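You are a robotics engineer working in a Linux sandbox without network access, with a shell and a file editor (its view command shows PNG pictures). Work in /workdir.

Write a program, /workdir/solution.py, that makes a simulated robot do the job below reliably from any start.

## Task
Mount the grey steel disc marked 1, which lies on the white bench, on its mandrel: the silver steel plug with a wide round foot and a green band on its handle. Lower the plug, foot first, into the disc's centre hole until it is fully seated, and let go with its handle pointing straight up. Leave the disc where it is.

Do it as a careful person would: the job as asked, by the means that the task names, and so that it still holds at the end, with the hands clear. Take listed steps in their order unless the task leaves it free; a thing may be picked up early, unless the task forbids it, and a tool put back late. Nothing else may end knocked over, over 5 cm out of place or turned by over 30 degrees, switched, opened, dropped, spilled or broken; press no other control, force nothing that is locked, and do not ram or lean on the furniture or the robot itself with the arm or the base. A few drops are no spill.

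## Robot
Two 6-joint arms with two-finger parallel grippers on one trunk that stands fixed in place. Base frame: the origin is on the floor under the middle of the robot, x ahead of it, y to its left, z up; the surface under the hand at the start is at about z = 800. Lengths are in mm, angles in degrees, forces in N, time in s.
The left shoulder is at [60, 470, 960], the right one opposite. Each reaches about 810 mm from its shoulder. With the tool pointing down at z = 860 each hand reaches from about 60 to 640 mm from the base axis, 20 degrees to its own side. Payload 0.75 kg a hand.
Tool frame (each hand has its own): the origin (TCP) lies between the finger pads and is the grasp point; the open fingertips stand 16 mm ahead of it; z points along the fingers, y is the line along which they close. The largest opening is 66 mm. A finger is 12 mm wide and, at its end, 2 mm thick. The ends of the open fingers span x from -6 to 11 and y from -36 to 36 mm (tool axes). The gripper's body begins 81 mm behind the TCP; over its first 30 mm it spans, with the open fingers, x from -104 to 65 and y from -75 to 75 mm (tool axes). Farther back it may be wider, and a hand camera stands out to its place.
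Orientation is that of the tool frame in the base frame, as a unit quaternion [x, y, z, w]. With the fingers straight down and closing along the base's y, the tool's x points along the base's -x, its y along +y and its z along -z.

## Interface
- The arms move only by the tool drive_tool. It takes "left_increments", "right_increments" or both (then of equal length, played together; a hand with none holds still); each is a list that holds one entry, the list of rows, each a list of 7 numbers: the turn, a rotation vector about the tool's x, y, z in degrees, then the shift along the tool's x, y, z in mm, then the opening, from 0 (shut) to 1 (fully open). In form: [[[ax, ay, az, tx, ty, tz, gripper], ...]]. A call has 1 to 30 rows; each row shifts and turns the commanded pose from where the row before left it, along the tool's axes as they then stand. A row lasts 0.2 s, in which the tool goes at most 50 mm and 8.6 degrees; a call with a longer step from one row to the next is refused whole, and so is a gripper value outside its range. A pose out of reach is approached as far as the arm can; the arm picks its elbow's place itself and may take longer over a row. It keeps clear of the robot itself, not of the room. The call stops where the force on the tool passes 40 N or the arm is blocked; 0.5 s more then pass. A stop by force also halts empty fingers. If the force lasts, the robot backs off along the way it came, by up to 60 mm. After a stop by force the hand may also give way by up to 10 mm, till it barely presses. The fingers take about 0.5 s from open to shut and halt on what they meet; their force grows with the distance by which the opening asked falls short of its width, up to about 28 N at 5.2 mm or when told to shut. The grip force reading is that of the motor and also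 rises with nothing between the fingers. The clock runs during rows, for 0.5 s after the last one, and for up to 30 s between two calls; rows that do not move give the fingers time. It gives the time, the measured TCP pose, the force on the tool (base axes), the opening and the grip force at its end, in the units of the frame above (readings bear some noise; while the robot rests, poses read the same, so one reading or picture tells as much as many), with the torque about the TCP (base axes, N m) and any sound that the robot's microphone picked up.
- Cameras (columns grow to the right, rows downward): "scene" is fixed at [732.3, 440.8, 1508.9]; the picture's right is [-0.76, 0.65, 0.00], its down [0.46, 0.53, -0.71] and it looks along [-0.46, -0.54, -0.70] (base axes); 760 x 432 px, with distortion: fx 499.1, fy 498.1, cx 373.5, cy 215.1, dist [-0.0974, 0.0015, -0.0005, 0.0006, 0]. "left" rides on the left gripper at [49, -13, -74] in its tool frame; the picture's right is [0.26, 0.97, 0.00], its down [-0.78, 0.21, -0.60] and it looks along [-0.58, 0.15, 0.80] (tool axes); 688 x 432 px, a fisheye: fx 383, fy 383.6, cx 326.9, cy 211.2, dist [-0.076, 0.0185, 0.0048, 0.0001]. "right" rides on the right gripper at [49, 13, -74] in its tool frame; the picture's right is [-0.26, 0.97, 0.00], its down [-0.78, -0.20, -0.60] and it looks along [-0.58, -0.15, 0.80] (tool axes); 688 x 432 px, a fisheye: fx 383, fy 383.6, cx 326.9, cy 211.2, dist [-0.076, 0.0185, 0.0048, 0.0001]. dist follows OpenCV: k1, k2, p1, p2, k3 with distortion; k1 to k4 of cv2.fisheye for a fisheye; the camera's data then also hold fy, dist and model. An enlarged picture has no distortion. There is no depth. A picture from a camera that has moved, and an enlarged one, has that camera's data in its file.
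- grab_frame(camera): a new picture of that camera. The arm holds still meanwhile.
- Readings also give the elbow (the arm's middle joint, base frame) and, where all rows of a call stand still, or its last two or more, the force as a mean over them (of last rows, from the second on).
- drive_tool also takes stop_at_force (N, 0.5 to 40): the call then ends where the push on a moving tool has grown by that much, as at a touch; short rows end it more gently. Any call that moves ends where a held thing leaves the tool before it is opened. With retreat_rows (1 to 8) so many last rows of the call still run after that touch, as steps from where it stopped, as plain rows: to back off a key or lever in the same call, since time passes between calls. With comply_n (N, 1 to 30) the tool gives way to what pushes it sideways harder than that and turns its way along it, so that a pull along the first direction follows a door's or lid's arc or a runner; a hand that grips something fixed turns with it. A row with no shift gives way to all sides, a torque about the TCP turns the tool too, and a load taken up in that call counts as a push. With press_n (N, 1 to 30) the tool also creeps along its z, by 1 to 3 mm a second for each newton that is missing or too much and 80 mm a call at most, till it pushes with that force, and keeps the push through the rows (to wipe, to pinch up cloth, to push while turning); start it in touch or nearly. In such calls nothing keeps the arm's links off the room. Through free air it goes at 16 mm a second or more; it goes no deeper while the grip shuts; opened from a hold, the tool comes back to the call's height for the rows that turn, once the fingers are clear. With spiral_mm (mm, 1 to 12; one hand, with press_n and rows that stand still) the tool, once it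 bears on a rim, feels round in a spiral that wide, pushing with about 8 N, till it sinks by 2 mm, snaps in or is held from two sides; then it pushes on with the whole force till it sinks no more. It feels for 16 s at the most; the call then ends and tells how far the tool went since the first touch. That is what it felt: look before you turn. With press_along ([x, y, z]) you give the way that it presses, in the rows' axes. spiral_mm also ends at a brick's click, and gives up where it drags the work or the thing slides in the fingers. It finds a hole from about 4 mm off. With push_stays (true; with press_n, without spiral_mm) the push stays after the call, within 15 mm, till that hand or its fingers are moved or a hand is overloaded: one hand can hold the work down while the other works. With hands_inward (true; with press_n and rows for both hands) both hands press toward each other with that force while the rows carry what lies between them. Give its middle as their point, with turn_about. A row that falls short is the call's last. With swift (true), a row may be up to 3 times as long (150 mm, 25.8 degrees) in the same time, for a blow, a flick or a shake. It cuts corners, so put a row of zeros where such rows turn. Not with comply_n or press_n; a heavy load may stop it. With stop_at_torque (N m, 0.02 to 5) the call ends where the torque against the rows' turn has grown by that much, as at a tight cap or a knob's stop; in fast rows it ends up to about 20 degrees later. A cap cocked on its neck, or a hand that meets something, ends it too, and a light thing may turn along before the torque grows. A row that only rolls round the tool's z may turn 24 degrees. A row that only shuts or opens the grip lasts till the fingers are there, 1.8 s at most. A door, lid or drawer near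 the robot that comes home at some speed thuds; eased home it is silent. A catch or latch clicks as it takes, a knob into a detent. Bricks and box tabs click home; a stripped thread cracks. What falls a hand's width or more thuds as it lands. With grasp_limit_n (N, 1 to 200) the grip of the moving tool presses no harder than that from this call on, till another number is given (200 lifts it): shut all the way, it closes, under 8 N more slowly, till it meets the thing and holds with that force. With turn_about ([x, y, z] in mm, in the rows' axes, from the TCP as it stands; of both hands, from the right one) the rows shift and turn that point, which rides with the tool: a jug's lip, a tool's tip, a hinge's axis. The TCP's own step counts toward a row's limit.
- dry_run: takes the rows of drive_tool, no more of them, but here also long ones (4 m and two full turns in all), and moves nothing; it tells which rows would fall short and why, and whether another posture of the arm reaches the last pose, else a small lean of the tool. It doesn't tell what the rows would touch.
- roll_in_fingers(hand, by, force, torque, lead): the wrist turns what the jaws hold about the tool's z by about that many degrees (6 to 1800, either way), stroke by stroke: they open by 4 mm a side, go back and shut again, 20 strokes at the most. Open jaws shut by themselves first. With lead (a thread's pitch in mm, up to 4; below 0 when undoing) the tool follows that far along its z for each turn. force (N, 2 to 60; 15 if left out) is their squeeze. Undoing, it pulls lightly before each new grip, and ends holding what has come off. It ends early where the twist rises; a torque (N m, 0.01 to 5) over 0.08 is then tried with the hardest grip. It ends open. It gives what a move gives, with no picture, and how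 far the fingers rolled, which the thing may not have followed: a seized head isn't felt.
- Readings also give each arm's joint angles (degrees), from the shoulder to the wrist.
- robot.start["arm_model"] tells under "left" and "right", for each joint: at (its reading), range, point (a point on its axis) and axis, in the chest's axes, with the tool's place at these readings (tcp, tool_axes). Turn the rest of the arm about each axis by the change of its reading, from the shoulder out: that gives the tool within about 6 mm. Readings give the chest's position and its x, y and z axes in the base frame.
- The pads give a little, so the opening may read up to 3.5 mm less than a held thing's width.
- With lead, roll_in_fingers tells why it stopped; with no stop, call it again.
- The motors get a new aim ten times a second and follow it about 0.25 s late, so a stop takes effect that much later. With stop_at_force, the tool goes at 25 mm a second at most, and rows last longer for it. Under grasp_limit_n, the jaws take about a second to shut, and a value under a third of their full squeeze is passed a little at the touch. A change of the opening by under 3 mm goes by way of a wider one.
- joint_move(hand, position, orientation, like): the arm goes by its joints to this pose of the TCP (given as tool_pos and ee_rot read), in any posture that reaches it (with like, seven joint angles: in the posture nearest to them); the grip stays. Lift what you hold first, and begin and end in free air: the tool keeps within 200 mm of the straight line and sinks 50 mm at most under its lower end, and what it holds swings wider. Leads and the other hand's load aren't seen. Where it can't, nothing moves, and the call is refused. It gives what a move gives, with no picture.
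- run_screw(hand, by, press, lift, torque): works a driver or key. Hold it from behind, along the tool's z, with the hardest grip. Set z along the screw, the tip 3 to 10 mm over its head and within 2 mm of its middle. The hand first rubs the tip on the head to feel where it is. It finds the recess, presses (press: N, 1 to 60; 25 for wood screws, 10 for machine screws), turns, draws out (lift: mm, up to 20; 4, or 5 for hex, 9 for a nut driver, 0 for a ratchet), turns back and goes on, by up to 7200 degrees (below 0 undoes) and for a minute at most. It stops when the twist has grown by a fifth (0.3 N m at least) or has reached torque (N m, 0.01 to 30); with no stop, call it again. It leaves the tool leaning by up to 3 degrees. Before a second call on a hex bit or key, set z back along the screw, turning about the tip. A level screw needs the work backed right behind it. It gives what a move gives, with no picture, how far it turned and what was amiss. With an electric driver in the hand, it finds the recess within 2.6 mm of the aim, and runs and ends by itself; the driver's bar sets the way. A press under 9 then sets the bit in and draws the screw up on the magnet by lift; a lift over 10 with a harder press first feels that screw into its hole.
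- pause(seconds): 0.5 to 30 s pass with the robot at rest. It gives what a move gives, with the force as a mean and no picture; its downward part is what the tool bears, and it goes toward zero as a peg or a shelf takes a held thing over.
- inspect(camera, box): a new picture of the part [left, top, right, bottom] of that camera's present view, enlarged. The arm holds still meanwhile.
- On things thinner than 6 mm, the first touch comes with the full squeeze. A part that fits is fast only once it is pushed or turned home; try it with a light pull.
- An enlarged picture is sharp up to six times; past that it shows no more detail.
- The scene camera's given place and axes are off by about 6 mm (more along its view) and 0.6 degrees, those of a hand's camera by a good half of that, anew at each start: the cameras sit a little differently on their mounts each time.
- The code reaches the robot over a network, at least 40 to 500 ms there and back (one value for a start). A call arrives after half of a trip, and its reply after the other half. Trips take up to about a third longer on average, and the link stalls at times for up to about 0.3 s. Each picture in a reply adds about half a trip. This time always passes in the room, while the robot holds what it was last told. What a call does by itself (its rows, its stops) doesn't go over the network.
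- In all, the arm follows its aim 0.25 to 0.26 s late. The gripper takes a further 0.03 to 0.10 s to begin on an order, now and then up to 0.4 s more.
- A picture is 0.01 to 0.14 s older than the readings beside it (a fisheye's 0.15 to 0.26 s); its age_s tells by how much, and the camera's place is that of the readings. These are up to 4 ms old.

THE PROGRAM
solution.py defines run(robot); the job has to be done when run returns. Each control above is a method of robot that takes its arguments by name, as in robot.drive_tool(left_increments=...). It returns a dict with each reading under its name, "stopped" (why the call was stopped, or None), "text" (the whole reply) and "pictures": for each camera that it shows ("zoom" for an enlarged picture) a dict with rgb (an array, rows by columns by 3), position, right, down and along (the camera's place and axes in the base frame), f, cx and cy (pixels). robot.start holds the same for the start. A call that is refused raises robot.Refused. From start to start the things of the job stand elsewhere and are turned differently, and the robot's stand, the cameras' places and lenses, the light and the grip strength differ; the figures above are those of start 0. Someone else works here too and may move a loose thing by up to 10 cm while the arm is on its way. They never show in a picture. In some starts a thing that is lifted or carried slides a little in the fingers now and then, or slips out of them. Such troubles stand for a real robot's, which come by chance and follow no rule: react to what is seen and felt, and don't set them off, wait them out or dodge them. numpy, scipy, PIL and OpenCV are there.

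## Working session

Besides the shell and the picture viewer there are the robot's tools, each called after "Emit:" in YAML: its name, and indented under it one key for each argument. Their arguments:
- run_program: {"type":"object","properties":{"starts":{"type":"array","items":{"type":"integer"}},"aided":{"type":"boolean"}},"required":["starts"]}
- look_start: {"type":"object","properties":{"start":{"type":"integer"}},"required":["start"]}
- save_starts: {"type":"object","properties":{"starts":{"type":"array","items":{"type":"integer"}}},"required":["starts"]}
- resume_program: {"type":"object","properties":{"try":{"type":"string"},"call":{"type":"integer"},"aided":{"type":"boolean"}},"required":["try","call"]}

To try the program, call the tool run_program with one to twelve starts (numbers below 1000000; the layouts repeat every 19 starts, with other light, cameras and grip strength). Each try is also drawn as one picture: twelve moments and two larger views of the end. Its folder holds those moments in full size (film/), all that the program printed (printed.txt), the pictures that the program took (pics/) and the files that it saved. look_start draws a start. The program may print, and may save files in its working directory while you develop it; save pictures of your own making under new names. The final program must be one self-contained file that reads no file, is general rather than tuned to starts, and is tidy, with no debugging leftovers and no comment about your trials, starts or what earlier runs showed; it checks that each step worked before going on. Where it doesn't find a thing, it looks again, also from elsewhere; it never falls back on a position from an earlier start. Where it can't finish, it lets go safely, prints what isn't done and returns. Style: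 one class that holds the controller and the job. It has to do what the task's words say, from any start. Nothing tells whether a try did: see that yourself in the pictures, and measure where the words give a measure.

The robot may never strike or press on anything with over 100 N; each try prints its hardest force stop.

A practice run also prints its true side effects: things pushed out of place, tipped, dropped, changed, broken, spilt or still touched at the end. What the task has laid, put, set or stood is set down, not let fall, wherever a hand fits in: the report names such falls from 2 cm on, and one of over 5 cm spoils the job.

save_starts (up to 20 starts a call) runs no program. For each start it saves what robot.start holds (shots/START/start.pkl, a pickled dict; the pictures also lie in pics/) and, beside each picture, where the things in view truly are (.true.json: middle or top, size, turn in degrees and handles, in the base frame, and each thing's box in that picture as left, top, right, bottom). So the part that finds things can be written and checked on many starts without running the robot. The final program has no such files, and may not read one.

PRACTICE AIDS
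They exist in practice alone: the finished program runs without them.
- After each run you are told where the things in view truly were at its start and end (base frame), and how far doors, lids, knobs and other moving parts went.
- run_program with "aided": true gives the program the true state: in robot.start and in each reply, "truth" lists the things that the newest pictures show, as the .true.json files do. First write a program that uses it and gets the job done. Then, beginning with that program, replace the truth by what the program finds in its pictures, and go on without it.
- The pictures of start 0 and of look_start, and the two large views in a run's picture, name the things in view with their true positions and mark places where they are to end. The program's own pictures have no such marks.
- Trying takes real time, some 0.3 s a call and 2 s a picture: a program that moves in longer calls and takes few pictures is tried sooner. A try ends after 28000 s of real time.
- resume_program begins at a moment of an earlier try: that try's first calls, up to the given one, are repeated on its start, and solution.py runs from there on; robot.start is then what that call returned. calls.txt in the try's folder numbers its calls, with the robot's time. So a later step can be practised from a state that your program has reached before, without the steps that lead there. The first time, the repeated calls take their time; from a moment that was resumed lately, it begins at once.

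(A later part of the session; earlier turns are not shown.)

Emit:
run_program:
  starts: [1,2,13,0,9,10,12,17]
  aided: true

```text
start 1: the program ran to its end; ended at 137 s after 74 calls; force stops 0; side effects: none; picture: runs/020_start1/film.png
truly, at the start (base frame, mm): bore plug middle [407.0, 35.0, 857.0], turned -157.0 degrees; bore of disc one top [452.0, 293.0, 800.0], turned -141.0 degrees; steel disc middle [452.0, 293.0, 809.0], turned -108.0 degrees
truly, at the end (base frame, mm): bore plug middle [452.0, 293.0, 857.0], turned -125.0 degrees; bore of disc one top [452.0, 293.0, 800.0], turned -141.0 degrees; steel disc middle [452.0, 293.0, 809.0], turned -108.0 degrees; lot card middle [380.0, -580.0, 800.0]; ink pad middle [500.0, -590.0, 808.0], turned 0.0 degrees; demagnetiser switch middle [610.0, -561.0, 839.0], turned to 8.0 degrees (shut 8.0, open -8.0); lot card middle [380.0, -740.0, 801.0]
truly, parts that move: demagnetiser switch turns from 8 (shut) to -8 (open) degrees: 8 at the start, 8 to 8 on the way, 8 at the end
PICK left 34.8
TOPPLE 0 [ 1.  -0.2  0. ]
Trouble: toppled.
STANDUP (array([446.6,   3.5, 826.7]), array([ 0.8, -0.5, -0.1]))
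PICK left 42.0
SEAT
The foot is 0.6 mm above the bottom, 0.5 mm off centre, leaning 0.3 degrees.
Done: the plug is seated in the disc marked 1.

start 2: the program ran to its end; ended at 146 s after 80 calls; force stops 0; side effects: none; picture: runs/020_start2/film.png
truly, at the start (base frame, mm): bore plug middle [387.0, 9.0, 857.0], turned -124.0 degrees; bore of disc one top [558.0, 245.0, 800.0], turned -115.0 degrees; steel disc middle [558.0, 245.0, 809.0], turned -82.0 degrees
truly, at the end (base frame, mm): bore plug middle [558.0, 245.0, 857.0], turned -97.0 degrees; bore of disc one top [558.0, 245.0, 800.0], turned -115.0 degrees; lot card middle [330.0, -630.0, 800.0]; steel disc middle [558.0, 245.0, 809.0], turned -82.0 degrees; ink pad middle [450.0, -640.0, 808.0], turned 0.0 degrees; demagnetiser switch middle [560.0, -611.0, 839.0], turned to 8.0 degrees (shut 8.0, open -8.0)
truly, parts that move: demagnetiser switch turns from 8 (shut) to -8 (open) degrees: 8 at the start, 8 to 8 on the way, 8 at the end; magnet knob turns from -55 (shut) to 55 (open) degrees: -55 at the start, -55 to -55 on the way, -55 at the end
PICK left 33.9
TOPPLE 1 [0.8 0.6 0. ]
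Trouble: toppled.
STANDUP (array([567. , 320. , 855.1]), array([ 0.5,  0.8, -0.3]))
PICK left 20.0
SEAT
The foot is 0.5 mm above the bottom, 0.3 mm off centre, leaning 0.2 degrees.
Done: the plug is seated in the disc marked 1.

start 13: the program ran to its end; ended at 186 s after 99 calls; force stops 0; side effects: none; picture: runs/020_start13/film.png
truly, at the start (base frame, mm): bore plug middle [420.0, -52.0, 857.0], turned -102.0 degrees; bore of disc one top [427.0, 159.0, 800.0], turned 84.0 degrees; steel disc middle [427.0, 159.0, 809.0], turned 117.0 degrees
truly, at the end (base frame, mm): bore plug middle [427.0, 159.0, 857.0], turned -97.0 degrees; bore of disc one top [427.0, 159.0, 800.0], turned 84.0 degrees; steel disc middle [427.0, 159.0, 809.0], turned 117.0 degrees; lot card middle [330.0, -680.0, 800.0]; ink pad middle [450.0, -690.0, 808.0], turned 0.0 degrees; demagnetiser switch middle [559.0, -661.0, 839.0], turned to 8.0 degrees (shut 8.0, open -8.0)
truly, parts that move: demagnetiser switch turns from 8 (shut) to -8 (open) degrees: 8 at the start, 8 to 8 on the way, 8 at the end
PICK right 32.4
HANDOVER
PICK left 22.9
TOPPLE 0 [ 0.5 -0.9  0. ]
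Trouble: toppled.
STANDUP (array([388.3, -50.2, 821.5]), array([ 0.5, -0.8, -0.1]))
PICK left 42.0
SEAT
The foot is 0.8 mm above the bottom, 0.8 mm off centre, leaning 0.3 degrees.
Done: the plug is seated in the disc marked 1.

start 0: the program ran to its end; ended at 344 s after 168 calls; force stops 0; side effects: none; picture: runs/020_start0/film.png
truly, at the start (base frame, mm): bore plug middle [528.0, -78.0, 857.0], turned -118.0 degrees; bore of disc one top [467.0, 187.0, 800.0], turned 102.0 degrees; steel disc middle [467.0, 187.0, 809.0], turned 135.0 degrees
truly, at the end (base frame, mm): bore plug middle [599.0, 171.0, 831.0], turned -105.0 degrees; bore of disc one top [467.0, 187.0, 800.0], turned 102.0 degrees; steel disc middle [467.0, 187.0, 809.0], turned 135.0 degrees; lot card middle [330.0, -680.0, 800.0]; ink pad middle [450.0, -690.0, 808.0], turned 0.0 degrees; demagnetiser switch middle [559.0, -661.0, 839.0], turned to 8.0 degrees (shut 8.0, open -8.0)
truly, parts that move: demagnetiser switch turns from 8 (shut) to -8 (open) degrees: 8 at the start, 8 to 8 on the way, 8 at the end
PICK right 25
HANDOVER
PICK left 25.6
TOPPLE 1 [1.  0.2 0. ]
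Trouble: toppled.
STANDUP (array([544.7, 170.4, 852.7]), array([ 0.9,  0.1, -0.4]))
Trouble: the plug is not where it was.
STANDUP (array([549. , 197.2, 835.4]), array([ 0.9,  0.1, -0.4]))
Trouble: the plug is not where it was.
STANDUP (array([534.9, 180.7, 839.1]), array([ 0.9,  0.1, -0.4]))
Trouble: the plug is not where it was.
STANDUP (array([556.3, 200.9, 828.7]), array([ 0.9,  0.1, -0.4]))
Trouble: the plug is not where it was.
STANDUP (array([535.2, 180.8, 839. ]), array([ 0.9,  0.1, -0.4]))
Trouble: the plug is not where it was.
STANDUP (array([555.7, 200.9, 829.1]), array([ 0.9,  0.1, -0.4]))
Trouble: the plug is not where it was.
STANDUP (array([535.1, 181. , 838.5]), array([ 0.9,  0.1, -0.4]))
Trouble: the plug is not where it was.
Not done: the plug is not seated in the disc marked 1.

start 9: the program ran to its end; ended at 184 s after 103 calls; force stops 0; side effects: none; picture: runs/020_start9/film.png
truly, at the start (base frame, mm): bore plug middle [501.0, -97.0, 857.0], turned 123.0 degrees; bore of disc one top [529.0, 136.0, 800.0], turned 45.0 degrees; steel disc middle [529.0, 136.0, 809.0], turned 78.0 degrees
truly, at the end (base frame, mm): bore plug middle [529.0, 136.0, 857.0], turned 155.0 degrees; bore of disc one top [529.0, 136.0, 800.0], turned 45.0 degrees; lot card middle [380.0, -630.0, 800.0]; ink pad middle [500.0, -640.0, 808.0], turned 0.0 degrees; steel disc middle [529.0, 136.0, 809.0], turned 78.0 degrees; demagnetiser switch middle [610.0, -611.0, 839.0], turned to 8.0 degrees (shut 8.0, open -8.0)
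truly, parts that move: demagnetiser switch turns from 8 (shut) to -8 (open) degrees: 8 at the start, 8 to 8 on the way, 8 at the end
PICK right 25
HANDOVER
PICK left 41.6
TOPPLE 0 [ 0.9 -0.3  0. ]
Trouble: toppled.
STANDUP (array([434.8,  33.4, 827.3]), array([ 0.8, -0.5, -0.2]))
   STOP drive_tool stopped in row 8 (left hand): the held thing left the tool; the commanded pose is now the  [[-8.8, 14.1, -3.6], [4.8, 2.4, 5.6]] bore=[391.0, 52.0, 857.0]/0 stee=[529.0, 136.0, 809.0]/0
Trouble: stopped in row 8 (left hand): the held thing left the tool; the commanded pose is now the measured one.
PICK left 41.6
SEAT
Trouble: the plug has slid in the fingers.
PICK left 41.6
SEAT
The foot is 1.4 mm above the bottom, 1.3 mm off centre, leaning 0.0 degrees.
Done: the plug is seated in the disc marked 1.

start 10: the program ran to its end; ended at 326 s after 190 calls; force stops 0; side effects: none; picture: runs/020_start10/film.png
truly, at the start (base frame, mm): bore plug middle [479.0, -217.0, 857.0], turned -111.0 degrees; bore of disc one top [509.0, 85.0, 800.0], turned -75.0 degrees; steel disc middle [509.0, 85.0, 809.0], turned -42.0 degrees
truly, at the end (base frame, mm): bore plug middle [485.0, 27.0, 876.0], turned -72.0 degrees; bore of disc one top [509.0, 85.0, 800.0], turned -75.0 degrees; lot card middle [330.0, -680.0, 800.0]; steel disc middle [509.0, 85.0, 809.0], turned -42.0 degrees; ink pad middle [450.0, -690.0, 808.0], turned 0.0 degrees; demagnetiser switch middle [560.0, -661.0, 839.0], turned to 8.0 degrees (shut 8.0, open -8.0)
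truly, parts that move: demagnetiser switch turns from 8 (shut) to -8 (open) degrees: 8 at the start, 8 to 8 on the way, 8 at the end
PICK right 33.8
HANDOVER
PICK left 42.0
TOPPLE 1 [-1.   0.2  0. ]
Trouble: toppled.
The foot is 18.6 mm above the bottom, 23.2 mm off centre, leaning 0.4 degrees.
PICK left 42.0
HANDOVER
PICK left 42.0
Trouble: the plug is not where it was.
PICK left 42.0
Trouble: the plug is not where it was.
PICK left 42.0
Trouble: the plug is not where it was.
PICK left 42.0
Trouble: the plug is not where it was.
PICK left 42.0
Trouble: the plug is not where it was.
PICK left 42.0
Trouble: the plug is not where it was.
PICK left 42.0
Trouble: the plug is not where it was.
PICK left 42.0
Trouble: the plug is not where it was.
Not done: the plug is not seated in the disc marked 1.

start 12: the program ran to its end; ended at 166 s after 97 calls; force stops 0; side effects: none; picture: runs/020_start12/film.png
truly, at the start (base frame, mm): bore plug middle [360.0, -47.0, 857.0], turned 15.0 degrees; bore of disc one top [414.0, 180.0, 800.0], turned 45.0 degrees; steel disc middle [414.0, 180.0, 809.0], turned 78.0 degrees
truly, at the end (base frame, mm): bore plug middle [414.0, 180.0, 857.0], turned 85.0 degrees; bore of disc one top [414.0, 180.0, 800.0], turned 45.0 degrees; steel disc middle [414.0, 180.0, 809.0], turned 78.0 degrees; lot card middle [330.0, -680.0, 800.0]; ink pad middle [450.0, -690.0, 808.0], turned 0.0 degrees; demagnetiser switch middle [560.0, -661.0, 839.0], turned to 8.0 degrees (shut 8.0, open -8.0)
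truly, parts that move: demagnetiser switch turns from 8 (shut) to -8 (open) degrees: 8 at the start, 8 to 8 on the way, 8 at the end; magnet knob turns from -55 (shut) to 55 (open) degrees: -55 at the start, -55 to -55 on the way, -55 at the end
PICK right 33.7
HANDOVER
PICK left 22.0
TOPPLE 1 [0.3 1.  0. ]
Trouble: toppled.
STANDUP (array([416.6, 167.7, 825.8]), array([ 0.4,  0.9, -0. ]))
PICK left 20.0
SEAT
The foot is 1.0 mm above the bottom, 1.0 mm off centre, leaning 0.3 degrees.
Done: the plug is seated in the disc marked 1.

start 17: the program ran to its end; ended at 579 s after 272 calls; force stops 0; side effects: none; picture: runs/020_start17/film.png
truly, at the start (base frame, mm): bore plug middle [486.0, -51.0, 857.0], turned 73.0 degrees; bore of disc one top [382.0, 134.0, 800.0], turned 116.0 degrees; lot card middle [330.0, -680.0, 800.0]; ink pad middle [450.0, -690.0, 808.0], turned 0.0 degrees; lot card middle [330.0, -840.0, 801.0]; rubber stamp middle [430.0, -850.0, 837.0], turned -90.0 degrees; steel disc middle [382.0, 134.0, 809.0], turned 149.0 degrees; demagnetiser switch middle [559.0, -661.0, 839.0], turned to 8.0 degrees (shut 8.0, open -8.0); demagnetiser start key middle [559.0, -814.0, 840.0], slid to -0.0 (shut 0.0, open 4.0); demagnetiser middle [675.0, -746.0, 845.0], turned -90.0 degrees; press ram middle [532.0, -1050.0, 956.0], slid to 0.0 (shut 0.0, open 45.0)
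truly, at the end (base frame, mm): bore plug middle [387.0, 140.0, 857.0], turned 103.0 degrees; bore of disc one top [387.0, 140.0, 800.0], turned 120.0 degrees; steel disc middle [387.0, 140.0, 809.0], turned 153.0 degrees; lot card middle [330.0, -680.0, 800.0]; ink pad middle [450.0, -690.0, 808.0], turned 0.0 degrees
truly, parts that move: demagnetiser switch turns from 8 (shut) to -8 (open) degrees: 8 at the start, 8 to 8 on the way, 8 at the end; demagnetiser start key slides from 0 (shut) to 4 (open) mm: -0 at the start, -0 to -0 on the way, -0 at the end; press ram slides from 0 (shut) to 45 (open) mm: 0 at the start, 0 to 0 on the way, 0 at the end
5
HANDOVER
PICK left 34.5
TOPPLE 0 [0.9 0.5 0. ]
Trouble: toppled.
STANDUP (array([380. ,   8.5, 834.6]), array([ 0.9,  0.5, -0.2]))
STANDUP (array([382.7,   5.3, 834.1]), array([ 0.8,  0.6, -0.2]))
STANDUP (array([383.3,   6. , 830.9]), array([ 0.8,  0.6, -0.1]))
STANDUP (array([380.8,   4.5, 830. ]), array([ 0.8,  0.6, -0.1]))
   STOP drive_tool stopped in row 6 (right hand): the held thing left the tool; the commanded pose is now the [[-0.3, 0.1, -0.3], [-3.7, -6.0, 3.9]] bore=[423.0, 30.0, 821.0]/99 stee=[385.0, 137.0, 809.0]/0
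Trouble: stopped in row 6 (right hand): the held thing left the tool; the commanded pose is now the measured one.
STANDUP (array([381. ,  -4.6, 837. ]), array([ 0.8,  0.6, -0.2]))
   STOP drive_tool stopped in row 6 (right hand): the held thing left the tool; the commanded pose is now the [[0.1, 0.2, -0.4], [-2.4, -3.8, 3.4]] bore=[421.0, 28.0, 821.0]/99 stee=[385.0, 138.0, 809.0]/0
Trouble: stopped in row 6 (right hand): the held thing left the tool; the commanded pose is now the measured one.
STANDUP (array([378.1,  -3.6, 833.7]), array([ 0.8,  0.6, -0.2]))
STANDUP (array([375.9,  -1.4, 830.5]), array([ 0.8,  0.6, -0.1]))
   STOP drive_tool stopped in row 6 (right hand): the held thing left the tool; the commanded pose is now the [[-0.8, 0.3, -0.6], [-7.4, -9.1, 3.7]] bore=[418.0, 24.0, 821.0]/99 stee=[386.0, 139.0, 809.0]/0
Trouble: stopped in row 6 (right hand): the held thing left the tool; the commanded pose is now the measured one.
STANDUP (array([374.7,  -7. , 833.6]), array([ 0.8,  0.6, -0.2]))
   STOP drive_tool stopped in row 6 (right hand): the held thing left the tool; the commanded pose is now the [[0.3, -1.6, -0.7], [-2.3, -3.1, 5.3]] bore=[415.0, 21.0, 821.0]/99 stee=[386.0, 139.0, 809.0]/0
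Trouble: stopped in row 6 (right hand): the held thing left the tool; the commanded pose is now the measured one.
STANDUP (array([371.9, -10.8, 833.7]), array([ 0.8,  0.6, -0.2]))
   STOP drive_tool stopped in row 8 (right hand): the held thing left the tool; the commanded pose is now the [[-0.5, 0.3, 0.1], [-4.0, -4.6, -1.7]] bore=[411.0, 18.0, 821.0]/99 stee=[387.0, 140.0, 809.0]/0
Trouble: stopped in row 8 (right hand): the held thing left the tool; the commanded pose is now the measured one.
STANDUP (array([368.3, -13.6, 833.6]), array([ 0.8,  0.6, -0.2]))
PICK right 20.0
HANDOVER
PICK left 29.5
SEAT
The foot is 0.6 mm above the bottom, 0.7 mm off centre, leaning 0.5 degrees.
Done: the plug is seated in the disc marked 1.
```

```bash
cd /workdir; ls; ls dev; wc -l dev/*.py; cat dev/build.sh; cat dev/head.py dev/motion.py
```

```text
dev
dev_v1
dev_v2
dev_v3
dev_v4
pics
runs
shots
solution.py
start0
an.py
base1.py
brief.py
build.sh
debug.py
ed.py
exp1.py
exp2.py
exp3.py
exp4.py
exp5.py
exp6.py
geo.py
geo2.py
head.py
job.py
kin.py
mont.py
motion.py
p1.py
p2.py
p3.py
p4.py
p5.py
p6.py
p7.py
places.py
rep.py
tail.py
vision.py
vt.py
z.py
    23 dev/an.py
    96 dev/base1.py
    12 dev/brief.py
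    75 dev/debug.py
     6 dev/ed.py
    19 dev/exp1.py
    28 dev/exp2.py
    33 dev/exp3.py
    17 dev/exp4.py
    25 dev/exp5.py
    25 dev/exp6.py
    52 dev/geo.py
    35 dev/geo2.py
    63 dev/head.py
   524 dev/job.py
    26 dev/kin.py
    13 dev/mont.py
   218 dev/motion.py
    45 dev/p1.py
    70 dev/p2.py
   107 dev/p3.py
    18 dev/p4.py
    21 dev/p5.py
    57 dev/p6.py
    51 dev/p7.py
     8 dev/places.py
    15 dev/rep.py
     4 dev/tail.py
   308 dev/vision.py
     8 dev/vt.py
    24 dev/z.py
  2026 total
#!/bin/bash
cd /workdir/dev
cat head.py motion.py vision.py job.py > /workdir/solution.py
if [ "$1" = final ]; then cat tail.py >> /workdir/solution.py; else cat debug.py $@ >> /workdir/solution.py; fi
python3 -c "compile(open('/workdir/solution.py').read(),'s','exec')"
"""Seats the plug with the green band in the centre hole of the disc marked 1.

Both parts are found by fitting their outlines to the edges in camera pictures. A pose of
either part is (base, axis): the middle of its underside and its unit axis, so that the plug
is seated when the two poses agree. Lengths are in mm and angles in degrees.
"""
import cv2
import numpy as np
from scipy.spatial.transform import Rotation


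class MandrelJob:
    """The controller of the two arms, their cameras, and the job done with them."""

    UP = np.array([0.0, 0.0, 1.0])
    BENCH_Z = 800.0
    TRAVEL_Z = 980.0
    WORK_AREA = ((200.0, 850.0), (-620.0, 680.0))

    DISC_RADIUS, DISC_HEIGHT, MOUTH_RADIUS = 96.4, 18.0, 28.2
    # The plug's cylinders: from height, to height, radius.
    FOOT = (1.7, 21.7, 27.0)
    HANDLE = (35.7, 113.0, 12.0)
    BAND = (95.0, 105.0, 12.27)
    BAND_MIDDLE = 100.0
    # Where the fingers take the handle to lift the plug, to slide it and to stand it up.
    LIFTING_GRIP, SLIDING_GRIP, RAISING_GRIP = 62.0, 50.0, 88.0
    # The room that the standing plug's axis keeps from the disc and the bench's edge: ample and least.
    AMPLE_ROOM, LEAST_ROOM = 68.0, 45.0
    # How far the pose of a thing on the bench may seem off in a camera: sideways, in height and in tilt.
    SCENE_SPREAD, HAND_SPREAD = (20, 8, 0.7), (20, 20, 4)

    HANDS = ("left", "right")
    JOINTS = [0, 1, 3, 4, 5, 6]
    ROW_TIME = 0.2
    # How far a joint's command leads it when it turns down (first row) and up (second row):
    # for friction, and for the weights of arm and plug for each metre of the tool's lever.
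    FRICTION_LEAD = np.array([[-0.12, 0.0, -0.45, -0.1, -0.1, -0.25], [0.12, 0.0, 0.45, 0.1, 0.1, 0.25]])
    ARM_LEAD = np.array([[0.0, 4.5, 1.2, 1.0, 1.0, 0.0], [0.0, 0.4, 1.2, 1.0, 1.0, 0.0]])
    PLUG_LEAD = np.array([[0.0, 3.0, 0.6, 2.8, 2.8, 0.0], [0.0, 1.7, 0.6, 2.8, 2.8, 0.0]])
    EASY_STRETCH, MOST_STRETCH = 0.89, 0.975
    # The shoulder lifts the plug only this far out, and farther for each degree that the tool leans.
    LIFTING_RADIUS, RADIUS_PER_DEGREE = 520.0, 1.8
    LEAST_TILT, EASY_TILT, MOST_TILT = 20, 34, 42
    # The soft wrist gives way outward under a push, so the foot is aimed inward: by these in turn.
    INWARD_BIASES = (1.1, 0.4, 1.8)

    def __init__(self, robot):
        self.robot = robot
        self.now = dict(robot.start)
        self.arms = {hand: self.arm_model(hand) for hand in self.HANDS}
        self.command = {hand: None for hand in self.HANDS}
        self.opening = {hand: 1.0 for hand in self.HANDS}
        self.learnt_lead = {hand: np.zeros((2, 6)) for hand in self.HANDS}
        self.lifting_radius = self.LIFTING_RADIUS
        # What the cameras have shown of the error in each hand's readings.
        self.twist = {hand: np.eye(3) for hand in self.HANDS}
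        self.rise = {hand: 0.0 for hand in self.HANDS}
        # A picture of the bench, the disc's base, and the plug's pose while it is free.
        self.bench_view = self.view_of("scene", robot.start["pictures"]["scene"])
        self.disc, self.plug = None, None
        # The hand that holds the plug, the plug's pose in its tool frame, the share of weight that it bears.
        self.holder, self.hold, self.borne = None, None, 0.0

    # ---------------------------------------------------------------- arms

    def arm_model(self, hand):
        model = self.robot.start["arm_model"][hand]
        chest, axes = np.array(self.now["chest position"]), np.array(self.now["chest axes"])
        points = chest + np.array(model["point"])[self.JOINTS] @ axes
        tcp = chest + np.array(model["tcp"]) @ axes
        return {"at": np.array(model["at"])[self.JOINTS],
                "range": np.array(model["range"])[self.JOINTS],
                "points": points,
                "axes": self.unit(np.array(model["axis"])[self.JOINTS] @ axes),
                "tcp": tcp,
                "tool": Rotation.from_matrix((np.array(model["tool_axes"]) @ axes).T).as_matrix(),
                "shoulder": points[1],
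                "length": np.linalg.norm(points[2] - points[1]) + np.linalg.norm(points[4] - points[2]),
                "hand length": np.linalg.norm(tcp - points[4])}

    def forward(self, hand, joints):
        """The tool's position and axes at these joint angles, and its Jacobian for a degree."""
        arm = self.arms[hand]
        turn, shift, axes, points = np.eye(3), np.zeros(3), [], []
        for axis, point, change in zip(arm["axes"], arm["points"], np.radians(joints - arm["at"])):
            axes.append(turn @ axis)
            points.append(turn @ point + shift)
            turn = turn @ cv2.Rodrigues(axis * change)[0]
            shift = points[-1] - turn @ point
        tcp, axes = turn @ arm["tcp"] + shift, np.array(axes)
        jacobian = np.hstack([np.cross(axes, tcp - points), arm["hand length"] * axes]).T
        return tcp, turn @ arm["tool"], np.radians(jacobian)

    def inverse(self, hand, position, axes, joints, calm=False):
        """The joint angles near the given ones that come closest to a pose.

        When calm, the tool rather turns about the vertical than the forearm rolls round a straight wrist.
        """
        low, high = self.arms[hand]["range"].T
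        low = np.maximum(low, [-180, -180, 18, -180, -180, -180])
        weights = np.array([1, 1, 1, 0.4, 0.4, 0.1])
        for _ in range(60):
            tcp, tool, jacobian = self.forward(hand, joints)
            turn = Rotation.from_matrix(axes @ tool.T).as_rotvec()
            error = weights * np.concatenate([position - tcp, self.arms[hand]["hand length"] * turn])
            jacobian = weights[:, None] * jacobian
            stiff = calm * 0.3 * np.exp(-(joints[4] / 18) ** 2) * np.eye(6)[3]
            step = np.linalg.solve(jacobian.T @ jacobian + np.diag(0.002 + stiff),
                                   jacobian.T @ error - stiff * joints)
            joints = np.clip(joints + step * 10 / max(10, np.abs(step).max()), low, high)
            if np.abs(step).max() < 0.005:
                break
        return joints

    def read_pose(self, hand):
        return (np.array(self.now[hand + "_tool_pos"]),
                Rotation.from_quat(self.now[hand + "_ee_rot"]).as_matrix())

    def read_joints(self, hand):
        angles = np.array(self.now[hand + "_joint angles"])[self.JOINTS]
        return self.inverse(hand, *self.read_pose(hand), angles)

    def pose(self, hand):
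        """The tool's pose, corrected by what its camera has shown."""
        position, axes = self.read_pose(hand)
        return position + self.rise[hand] * self.UP, axes @ self.twist[hand]

    def call(self, control, **arguments):
        try:
            reply = getattr(self.robot, control)(**arguments)
        except self.robot.Refused as refusal:
            raise RuntimeError(f"{control} was refused: {refusal}") from None
        self.now.update({name: value for name, value in reply.items() if name.startswith(self.HANDS)})
        return reply

    def lead(self, hand, joints, ways):
        """How far each joint's command must lead it to turn it down (-1), hold it (0) or turn it up (1)."""
        levers = np.degrees(self.forward(hand, joints)[2][2]) / 1000
        weight = self.ARM_LEAD + self.borne * (hand == self.holder) * self.PLUG_LEAD
        down, up = self.FRICTION_LEAD + weight * levers + self.learnt_lead[hand]
        return (up + down) / 2 + ways * (up - down) / 2

    def commanded(self, hand):
        """The commanded pose. Where it is not known, it is set to the one that holds the arm still."""
        if self.command[hand] is None:
            joints = self.read_joints(hand)
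            position, axes, _ = self.forward(hand, joints + self.lead(hand, joints, 0))
            try:
                stopped = self.call("joint_move", hand=hand, position=position.tolist(),
                                    orientation=Rotation.from_matrix(axes).as_quat().tolist(),
                                    like=list(self.now[hand + "_joint angles"]))["stopped"]
            except RuntimeError:
                stopped = True
            self.command[hand] = self.read_pose(hand) if stopped else (position, axes)
        return self.command[hand]

    def drive(self, hand, poses, **options):
        """Commands the poses, one a row."""
        rows, after = [], []
        position, axes = self.commanded(hand)
        for goal, goal_axes in poses:
            turn = Rotation.from_matrix(axes.T @ goal_axes).as_rotvec(degrees=True)
            parts = int(max(np.linalg.norm(goal - position) / 48, np.linalg.norm(turn) / 8.4)) + 1
            shift = (goal - position) / parts
            for _ in range(parts):
                rows.append([*map(float, turn / parts), *map(float, shift @ axes), self.opening[hand]])
                position, axes = position + shift, axes @ self.rotation(turn / parts)
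                after.append((position, axes))
        for first in range(0, len(rows), 30):
            self.command[hand] = None
            reply = self.call("drive_tool", **{hand + "_increments": [rows[first:first + 30]]}, **options)
            if reply["stopped"]:
                raise RuntimeError(reply["stopped"])
            self.command[hand] = after[first:first + 30][-1]

    def move(self, hand, position, axes, speed=180.0, touching=False):
        """Moves the tool in a straight line and returns how far from the goal it came to rest."""
        command = self.commanded(hand)
        start, start_axes = self.pose(hand)
        turn = Rotation.from_matrix(start_axes.T @ axes).as_rotvec(degrees=True)
        seconds = max(np.linalg.norm(position - start) / speed, np.linalg.norm(turn) / 30)
        count = int(seconds / self.ROW_TIME) + 1
        shares = np.linspace(0, 1, count + 1)[1:]
        if count > 2:
            shares = np.array([0.3 / count, *shares[:-1], 1 - 0.3 / count, 1])
        joints = turned_at = self.read_joints(hand)
        lead = self.inverse(hand, *command, joints) - joints
        ways, runs, poses = np.zeros(6), np.zeros(6), []
        for share in [*shares, 1, 1]:
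            joints = self.inverse(hand, start + share * (position - start) - self.rise[hand] * self.UP,
                                  start_axes @ self.rotation(share * turn) @ self.twist[hand].T, joints, True)
            change = np.where(np.abs(joints - turned_at) > 0.07, joints - turned_at, 0)
            runs = np.where(change * ways < 0, 0, runs) + np.abs(change)
            ways, turned_at = np.where(change != 0, np.sign(change), ways), turned_at + change
            lead = lead + np.clip(self.lead(hand, joints, ways) - lead, -1.5, 1.5)
            poses.append(self.forward(hand, joints + lead)[:2])
        self.drive(hand, poses)
        if not touching:
            self.learn_lead(hand, joints, ways, runs)
        return self.pose(hand)[0] - position

    def learn_lead(self, hand, goal, ways, runs):
        """Adjusts the leads of the three big joints by what they fell short in a move through free air."""
        short = (goal - self.read_joints(hand)) * [1, 1, 1, 0, 0, 0]
        if np.abs(short).max() < 1.3:
            change = short * np.where(runs > 1, 0.6, 0.4) * np.array([ways < 0, ways > 0])
            self.learnt_lead[hand] = np.clip(self.learnt_lead[hand] + change, -0.6, 0.6)

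    def settle(self, hand, position, axes, speed=180.0, within=2.0):
        """Moves to a pose and corrects until the readings agree with it, unless something holds the tool back."""
        for _ in range(3):
            if not within < np.linalg.norm(self.move(hand, position, axes, speed)) < 12:
                break

    def grip(self, hand, opening, force=200):
        command = self.commanded(hand)
        self.opening[hand] = opening
        self.drive(hand, [command] * (5 if force == 200 else 9), grasp_limit_n=force)

    def radius(self, hand, point):
        """The level distance from the shoulder to a point."""
        return np.linalg.norm((point - self.arms[hand]["shoulder"])[..., :2], axis=-1)

    def bearing(self, hand, point):
        """The level direction from the shoulder to a point."""
        return self.unit((point - self.arms[hand]["shoulder"]) * [1, 1, 0])

    def nearer_hand(self, point):
        return min(self.HANDS, key=lambda hand: self.radius(hand, point))

    def leaning(self, hand, point, tilt):
        """Tool axes with the fingers down and leant outward by the tilt, the camera behind them."""
        out = self.bearing(hand, point)
        side = np.cross(self.UP, out)
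        return self.rotation(-tilt * side) @ np.column_stack([-out, side, -self.UP])

    def stretch(self, hand, position, axes):
        """The share of the arm's length that a pose takes."""
        arm = self.arms[hand]
        return np.linalg.norm(position - arm["hand length"] * axes[:, 2] - arm["shoulder"]) / arm["length"]

    def reaching_tilt(self, hand, base):
        """The least tilt of the tool with which the hand reaches a plug there with ease, or None."""
        tilts = np.arange(self.LEAST_TILT, 61, 5)
        held = base + self.LIFTING_GRIP * self.UP
        stretches = np.array([self.stretch(hand, held, self.leaning(hand, base, tilt)) for tilt in tilts])
        if stretches.min() > self.MOST_STRETCH:
            return None
        return int(tilts[np.argmax(stretches <= max(self.EASY_STRETCH, stretches.min()))])

    def lifting_tilt(self, hand, *places):
        """The tilt of the tool that suits lifting a plug at these places."""
        tilt = (self.radius(hand, np.array(places)).max() + 20 - self.lifting_radius) / self.RADIUS_PER_DEGREE
        return float(np.clip(tilt, self.LEAST_TILT, self.MOST_TILT))

    def can_lift(self, hand, tilt, *places):
        return self.radius(hand, np.array(places)).max() <= self.lifting_radius + self.RADIUS_PER_DEGREE * tilt

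    def withdraw(self, hand):
        """Raises the empty hand to the height for travelling."""
        position, axes = self.pose(hand)
        if position[2] < self.TRAVEL_Z - 25:
            if self.stretch(hand, position + 120 * self.UP, axes) > 0.93:
                position = position - 50 * self.bearing(hand, position)
            self.move(hand, np.array([*position[:2], self.TRAVEL_Z]), axes, 100)

    def park(self, hand):
        """Brings the empty hand to its own side, clear of the work."""
        shoulder = self.arms[hand]["shoulder"]
        place = shoulder + [240, -80 * np.sign(shoulder[1]), 110]
        if np.linalg.norm(self.pose(hand)[0] - place) > 40:
            self.withdraw(hand)
            self.move(hand, place, self.leaning(hand, place, 0), 220)

    def travel(self, hand, position, axes):
        """Brings the empty, open hand to a pose above the work, the other hand out of its way."""
        self.park(self.HANDS[hand == "left"])
        self.withdraw(hand)
        self.opening[hand] = 1.0
        self.move(hand, position, axes, 220)
```

```bash
cd /workdir; cat dev/vision.py
```

```text
    # ---------------------------------------------------------------- geometry

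    @staticmethod
    def unit(v):
        return v / np.maximum(np.linalg.norm(v, axis=-1, keepdims=True), 1e-9)

    @staticmethod
    def angle(a, b):
        return np.degrees(np.arctan2(np.linalg.norm(np.cross(a, b), axis=-1), np.sum(a * b, -1)))

    @staticmethod
    def rotation(vector):
        return Rotation.from_rotvec(vector, degrees=True).as_matrix()

    def swing(self, a, b):
        """The smallest rotation that takes the direction a to b."""
        return self.rotation(self.unit(np.cross(a, b)) * self.angle(a, b))

    def across(self, axis):
        """Two unit vectors square to the axis and to each other."""
        first = self.unit(np.cross(np.eye(3)[np.argmin(np.abs(axis))], axis))
        return first, np.cross(axis, first)

    def cone(self, axis, half_angle, step):
        """Evenly spread directions within half_angle of the axis."""
        count = int(4 * np.pi * np.sin(np.radians(half_angle) / 2) ** 2 / np.radians(step) ** 2) + 1
        k = np.arange(count)[:, None]
        high = 1 - (1 - np.cos(np.radians(half_angle))) * k / count
        around = k * np.pi * (3 - np.sqrt(5))
        first, second = self.across(axis)
        return high * axis + np.sqrt(1 - high ** 2) * (np.cos(around) * first + np.sin(around) * second)

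    # ---------------------------------------------------------------- cameras

    @staticmethod
    def distort(view, x, y, z):
        """Picture coordinates, in focal lengths, of points given in the camera's axes."""
        if view.get("model") == "fisheye":
            radius = np.hypot(x, y) + 1e-9
            off = np.arctan2(radius, z)
            scale = off * np.polyval([*view["dist"][3::-1], 1], off * off) / radius
            return x * scale, y * scale
        a, b = x / np.maximum(z, 1e-6), y / np.maximum(z, 1e-6)
        if view.get("dist") is None:
            return a, b
        k1, k2, p1, p2, k3 = view["dist"]
        rr = np.minimum(a * a + b * b, 1.5)
        scale = 1 + rr * (k1 + rr * (k2 + rr * k3))
        return (a * scale + 2 * p1 * a * b + p2 * (rr + 2 * a * a),
                b * scale + 2 * p2 * a * b + p1 * (rr + 2 * b * b))

    def project(self, view, points):
        local = (points - view["position"]) @ view["axes"]
        a, b = self.distort(view, local[..., 0], local[..., 1], local[..., 2])
        return np.stack([view["cx"] + view["f"] * a, view["cy"] + view.get("fy", view["f"]) * b], -1)

    def rays(self, view, pixels):
        wanted = (pixels - [view["cx"], view["cy"]]) / [view["f"], view.get("fy", view["f"])]
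        guess = wanted.copy()
        for _ in range(20):
            radius = np.linalg.norm(guess, axis=-1, keepdims=True) + 1e-9
            if view.get("model") == "fisheye":
                local = np.concatenate([guess * np.sin(radius) / radius, np.cos(radius)], -1)
            else:
                local = np.concatenate([guess, np.ones_like(radius)], -1)
            guess += wanted - np.stack(self.distort(view, *np.moveaxis(local, -1, 0)), -1)
        return self.unit(local @ view["axes"].T)

    def make_view(self, picture, position, axes, fingers=()):
        """A picture with its camera's pose, its usable part and its sharp edges.

        An edge is kept as strength times (cos, sin) of twice its normal's angle, so that it
        counts for a model edge of the same direction and against one that crosses it.
        """
        view = dict(picture, position=position, axes=axes)
        rgb = picture["rgb"].astype(np.float32)
        usable = np.zeros(rgb.shape[:2], np.uint8)
        usable[3:-3, 3:-3] = 1
        for corners in fingers:
            pixels = np.clip(self.project(view, corners), -5000, 5000)
            cv2.fillConvexPoly(usable, cv2.convexHull(np.round(pixels).astype(np.int32)), 0)
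        fine = cv2.GaussianBlur(rgb, (0, 0), 1.1)
        broad = cv2.GaussianBlur(rgb, (0, 0), 3.5)
        gx, gy, bx, by = (cv2.Sobel(image, cv2.CV_32F, dx, 1 - dx) / 8
                          for image in (fine, broad) for dx in (1, 0))
        size = np.sqrt((gx * gx + gy * gy).mean(2)) + 1e-6
        sharp = np.clip((gx * (gx - bx) + gy * (gy - by)).mean(2) / size, 0, size)
        strength = sharp / (sharp + max(0.8, 3.0 * np.median(size)))
        doubled = np.dstack([(gx * gx - gy * gy).mean(2), (2 * gx * gy).mean(2)]) / size[..., None] ** 2
        view.update(image=fine, usable=usable, edges=doubled * (strength * usable)[..., None])
        return view

    @staticmethod
    def sample(image, pixels):
        """The image's values at an array of pixels with two leading axes; zero outside."""
        pixels = np.clip(pixels, -9, 9000).astype(np.float32)
        return cv2.remap(image, pixels[..., 0], pixels[..., 1], cv2.INTER_LINEAR)

    # ---------------------------------------------------------------- outlines

    def behind_plug(self, points, eye, base, axis, margin):
        """Which points the plug, grown by the margin, hides from the eye."""
        start, way = points - base, eye - points
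        start_h, way_h = np.sum(start * axis, -1), np.sum(way * axis, -1)
        a = np.sum(way * way, -1) - way_h ** 2 + 1e-9
        b = np.sum(start * way, -1) - start_h * way_h
        c = np.sum(start * start, -1) - start_h ** 2
        way_h = np.where(np.abs(way_h) < 1e-6, 1e-6, way_h)
        hidden = False
        for low, high, radius in (self.FOOT, self.HANDLE):
            root = np.sqrt(np.maximum(b * b - a * (c - (radius + margin) ** 2), 0))
            ends = (low - margin - start_h) / way_h, (high + margin - start_h) / way_h
            enters = np.maximum(np.maximum((-b - root) / a, np.minimum(*ends)), 0)
            hidden = hidden | (enters < np.minimum((-b + root) / a, np.maximum(*ends)))
        return hidden

    def plug_outline(self, base, axis, eye, above=0.0):
        """Points, tangents and visibility of the plug's edges higher than a given height.

        base and axis may hold many poses, one a row.
        """
        table = [(height, radius, around, 0)
                 for height, radius, count in ((self.FOOT[0], self.FOOT[2], 36),
                                               (self.FOOT[1], self.FOOT[2], 72),
                                               (self.HANDLE[0], self.HANDLE[2], 16),
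                                               (self.BAND[0], self.BAND[2], 40),
                                               (self.BAND[1], self.BAND[2], 40))
                 for around in np.linspace(-np.pi, np.pi, count, endpoint=False)]
        table += [(height, radius, 0, side)
                  for (low, high, radius), count in ((self.FOOT, 6), (self.BAND, 4),
                                                     ((self.HANDLE[0], self.BAND[0], self.HANDLE[2]), 20))
                  for height in np.linspace(low + 1.5, high - 1.5, count) for side in (-1, 1)]
        height, radius, around, side = np.array([row for row in table if row[0] > above]).T[..., None]
        base, axis = base[..., None, :], axis[..., None, :]
        front = eye - base
        front = front - axis * np.sum(front * axis, -1, keepdims=True)
        distance = np.linalg.norm(front, axis=-1, keepdims=True) + 1e-6
        front = front / distance
        left = np.cross(axis, front)
        around = around + side * np.arccos(np.minimum(radius / distance, 1))
        points = base + height * axis + radius * (np.cos(around) * front + np.sin(around) * left)
        tangents = np.where(side == 0, np.cos(around) * left - np.sin(around) * front, axis)
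        seen = ~self.behind_plug(points, eye, base, axis, -0.15)
        on_band = (side == 0) & (radius == self.BAND[2])
        return points, tangents, seen & (~on_band | (np.cos(around) * distance > radius))[..., 0]

    def disc_outline(self, base, axis, eye, plug=None):
        """Points, tangents and visibility of the two edges of the disc's upper face."""
        around = np.concatenate([np.linspace(0, 2 * np.pi, n, endpoint=False) for n in (200, 80)])[:, None]
        radius = np.repeat([self.DISC_RADIUS, self.MOUTH_RADIUS], (200, 80))[:, None]
        first, second = self.across(axis)
        outward = np.cos(around) * first + np.sin(around) * second
        points = base + self.DISC_HEIGHT * axis + radius * outward
        seen = np.ones(len(points), bool) if plug is None else ~self.behind_plug(points, eye, *plug, 1.5)
        return points, np.cross(axis, outward), seen

    # ---------------------------------------------------------------- fitting

    def trace(self, view, points, tangents, seen):
        """An outline's pixels, its normals in the picture, and where it can be seen."""
        pixels = self.project(view, points)
        along = self.unit(self.project(view, points + 0.1 * tangents) - pixels)
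        usable = self.sample(view["usable"], pixels.reshape(-1, *pixels.shape[-2:])).reshape(seen.shape)
        return pixels, along[..., ::-1] * [-1, 1], seen & (usable > 0)

    def response(self, edges, pixels, normals):
        found = self.sample(edges, pixels)
        nx, ny = normals[..., 0], normals[..., 1]
        return found[..., 0] * (nx * nx - ny * ny) + found[..., 1] * 2 * nx * ny

    def fit(self, view, outline, pose, reach, spread, pivot=0.0):
        """Draws a pose onto the picture's edges, looking up to reach mm to either side.

        spread tells how far the given pose is trusted: across its axis, along it, and in tilt
        about the point that lies pivot mm up the axis. Returns the pose and the number and
        share of its visible outline points that lie on an edge.
        """
        first, second = self.across(pose[1])
        centre = pose[0] + pivot * pose[1]
        shifts = np.array([first, second, pose[1]])
        prior = np.diag(1 / np.array([spread[0], spread[0], spread[1], spread[2], spread[2]]) ** 2)
        per_mm = view["f"] / np.linalg.norm(centre - view["position"])
        state, hits, share = np.zeros(5), 0, 0.0

        def placed():
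            axis = self.rotation(state[3:] @ shifts[:2]) @ pose[1]
            return centre + state[:3] @ shifts - pivot * axis, axis

        for window in [*np.geomspace(max(reach * per_mm, 2.5), 2.5, 8), 2.5, 2.5]:
            points, tangents, seen = outline(*placed(), view["position"])
            pixels, normals, seen = self.trace(view, points, tangents, seen)
            if seen.sum() < 12:
                return pose, 0, 0.0
            points, pixels, normals = points[seen], pixels[seen], normals[seen]
            offsets = np.linspace(-window, window, 2 * int(3 * window) + 1)
            line = pixels[:, None] + offsets[:, None] * normals[:, None]
            found = cv2.blur(self.response(view["edges"], line, normals[:, None]), (3, 1))
            peaks = (found[:, 1:-1] >= found[:, 2:]) & (found[:, 1:-1] > found[:, :-2])
            weighed = peaks * found[:, 1:-1] * np.exp(-1.5 * (offsets[1:-1] / window) ** 2)
            best, rows = weighed.argmax(1) + 1, np.arange(len(pixels))
            low, top, high = (found[rows, best + k] for k in (-1, 0, 1))
            finer = np.clip(0.5 * (high - low) / np.maximum(2 * top - low - high, 1e-6), -0.5, 0.5)
            gaps = offsets[best] + finer * (offsets[1] - offsets[0])
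            trust = np.where(weighed.max(1) > 0, np.clip(top, 0, 1), 0)
            arms = points - centre - state[:3] @ shifts
            motions = [*shifts, *(np.radians(np.cross(turn, arms)) for turn in shifts[:2])]
            slopes = np.array([np.sum((self.project(view, points + 0.05 * motion) - pixels) * normals, 1)
                               for motion in motions]).T / 0.05
            step, tolerance = np.zeros(5), max(0.35 * window, 0.7)
            for _ in range(4):
                weights = trust / (1 + ((gaps - slopes @ step) / tolerance) ** 2) ** 2 / tolerance ** 2
                step = np.linalg.solve(slopes.T @ (slopes * weights[:, None]) + prior,
                                       slopes.T @ (gaps * weights) - prior @ state)
            state += step
            hits = int(np.sum((trust > 0.2) & (np.abs(gaps) < max(1.0, 0.3 * per_mm))))
            share = hits / len(pixels)
        return placed(), hits, share

    @staticmethod
    def merit(found):
        return found[1] * found[2]

    def fit_in_depth(self, view, outline, pose, reach, spread, depths, pivot=0.0):
        """The best of the fits that begin these distances nearer or farther along the line of sight."""
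        sight, fits = self.unit(pose[0] + pivot * pose[1] - view["position"]), []
        for depth in depths:
            fits.append(self.fit(view, outline, (pose[0] + depth * sight, pose[1]), reach, spread, pivot))
            if fits[-1][2] > 0.86:
                break
        return max(fits, key=self.merit)

    # ---------------------------------------------------------------- the plug in a picture

    def green_patches(self, view):
        """The rays through each patch that is as green as the band, largest patch first."""
        red, green, blue = np.moveaxis(view["rgb"].astype(np.float32), -1, 0)
        excess = cv2.GaussianBlur((green - np.maximum(red, blue)) / (green + 25), (0, 0), 0.7)
        count, labels, stats, _ = cv2.connectedComponentsWithStats(
            cv2.morphologyEx(np.uint8(excess > 0.05), cv2.MORPH_CLOSE, np.ones((3, 3))))
        patches = []
        for label in 1 + np.argsort(-stats[1:, cv2.CC_STAT_AREA])[:8]:
            rows, columns = np.nonzero(labels == label)
            if len(rows) >= 6 and excess[rows, columns].max() > 0.11:
                pixels = np.column_stack([columns, rows])[::1 + len(rows) // 600]
                patches.append(self.rays(view, pixels.astype(float)))
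        return patches

    def plug_at_patch(self, view, outline, rays, axes, blur):
        """The plug whose band is this patch and whose axis is about one of the given ones."""
        eye, sight = view["position"], self.unit(rays.mean(0))
        axes = axes[np.abs(axes @ sight) < np.cos(np.radians(8))]
        if not len(axes):
            return None, 0, 0.0
        sideways = self.unit(np.cross(axes, sight))
        low, high = np.percentile(rays @ sideways.T, [0.5, 99.5], axis=0)[..., None]
        distance = 2 * self.BAND[2] / np.maximum(high - low, 1e-3)
        front = np.cross(axes, sideways)
        middles = eye + distance * self.unit(sight + sideways * (low + high) / 2)
        inward = np.pi / 4 * self.BAND[2] * front
        middles -= inward - sight * (inward @ sight)[:, None]
        bases = middles - self.BAND_MIDDLE * axes
        pixels, normals, seen = self.trace(view, *outline(bases, axes, eye))
        edges = cv2.GaussianBlur(view["edges"], (0, 0), blur * view["f"] / np.median(distance))
        scores = np.sum(self.response(edges, pixels, normals) * seen, 1)
        fits = []
        while len(fits) < 4 and np.isfinite(scores.max()):
            k = scores.argmax()
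            slack = 4 + 0.03 * distance[k, 0]
            fits.append(self.fit(view, outline, (bases[k], axes[k]), 3 * blur, (slack, slack, 6),
                                 self.BAND_MIDDLE))
            scores[self.angle(axes, axes[k]) < 3 * blur] = -np.inf
        return max(fits, key=self.merit)

    # ---------------------------------------------------------------- the disc in a picture

    def rings(self, view, xs, ys, height):
        """Places where a disc with its underside at this height may lie, likeliest first."""
        cell, rim = 2.0, self.DISC_RADIUS + 8
        gx, gy = np.meshgrid(np.arange(xs[0] - rim, xs[1] + rim, cell), np.arange(ys[0] - rim, ys[1] + rim, cell))
        level = np.dstack([gx, gy, np.full_like(gx, height + self.DISC_HEIGHT)])
        pixels = self.project(view, level)
        grey = cv2.GaussianBlur(np.log(self.sample(view["image"], pixels).mean(2) + 20), (0, 0), 1.0)
        usable = cv2.erode(self.sample(view["usable"], pixels), np.ones((5, 5)))
        slope = (cv2.Sobel(grey, cv2.CV_32F, 1, 0) + 1j * cv2.Sobel(grey, cv2.CV_32F, 0, 1)) * usable
        doubled = slope ** 2 / (np.abs(slope) ** 2 + 0.15 ** 2)
        steps = np.arange(-int(rim / cell), int(rim / cell) + 1) * cell
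        offset = steps + 1j * steps[:, None]
        kernel = sum(weight * np.exp(-0.5 * ((np.abs(offset) - radius) / 2.5) ** 2) / radius
                     for radius, weight in ((self.DISC_RADIUS, 0.08), (self.MOUTH_RADIUS, 0.03)))
        kernel = kernel * np.exp(2j * np.angle(offset))
        scores = sum(cv2.filter2D(np.float32(part(doubled)), -1, np.float32(part(kernel)),
                                  borderType=cv2.BORDER_CONSTANT) for part in (np.real, np.imag))
        scores[(gx < xs[0]) | (gx > xs[1]) | (gy < ys[0]) | (gy > ys[1])] = 0
        places = []
        while len(places) < 4 and scores.max() > 0.1:
            k = np.unravel_index(scores.argmax(), scores.shape)
            places.append(np.array([gx[k], gy[k], height]))
            scores[np.hypot(gx - gx[k], gy - gy[k]) < 60] = 0
        return places

    def polar(self, view, disc, radii, count):
        """The disc's top unrolled: one row for each radius, count columns around."""
        first, second = self.across(disc[1])
        around = np.linspace(0, -2 * np.pi, count, endpoint=False)[:, None]
        outward = np.cos(around) * first + np.sin(around) * second
        pixels = self.project(view, disc[0] + self.DISC_HEIGHT * disc[1] + radii[:, None, None] * outward)
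        return self.sample(view["image"], pixels), self.sample(view["usable"], pixels) > 0
```

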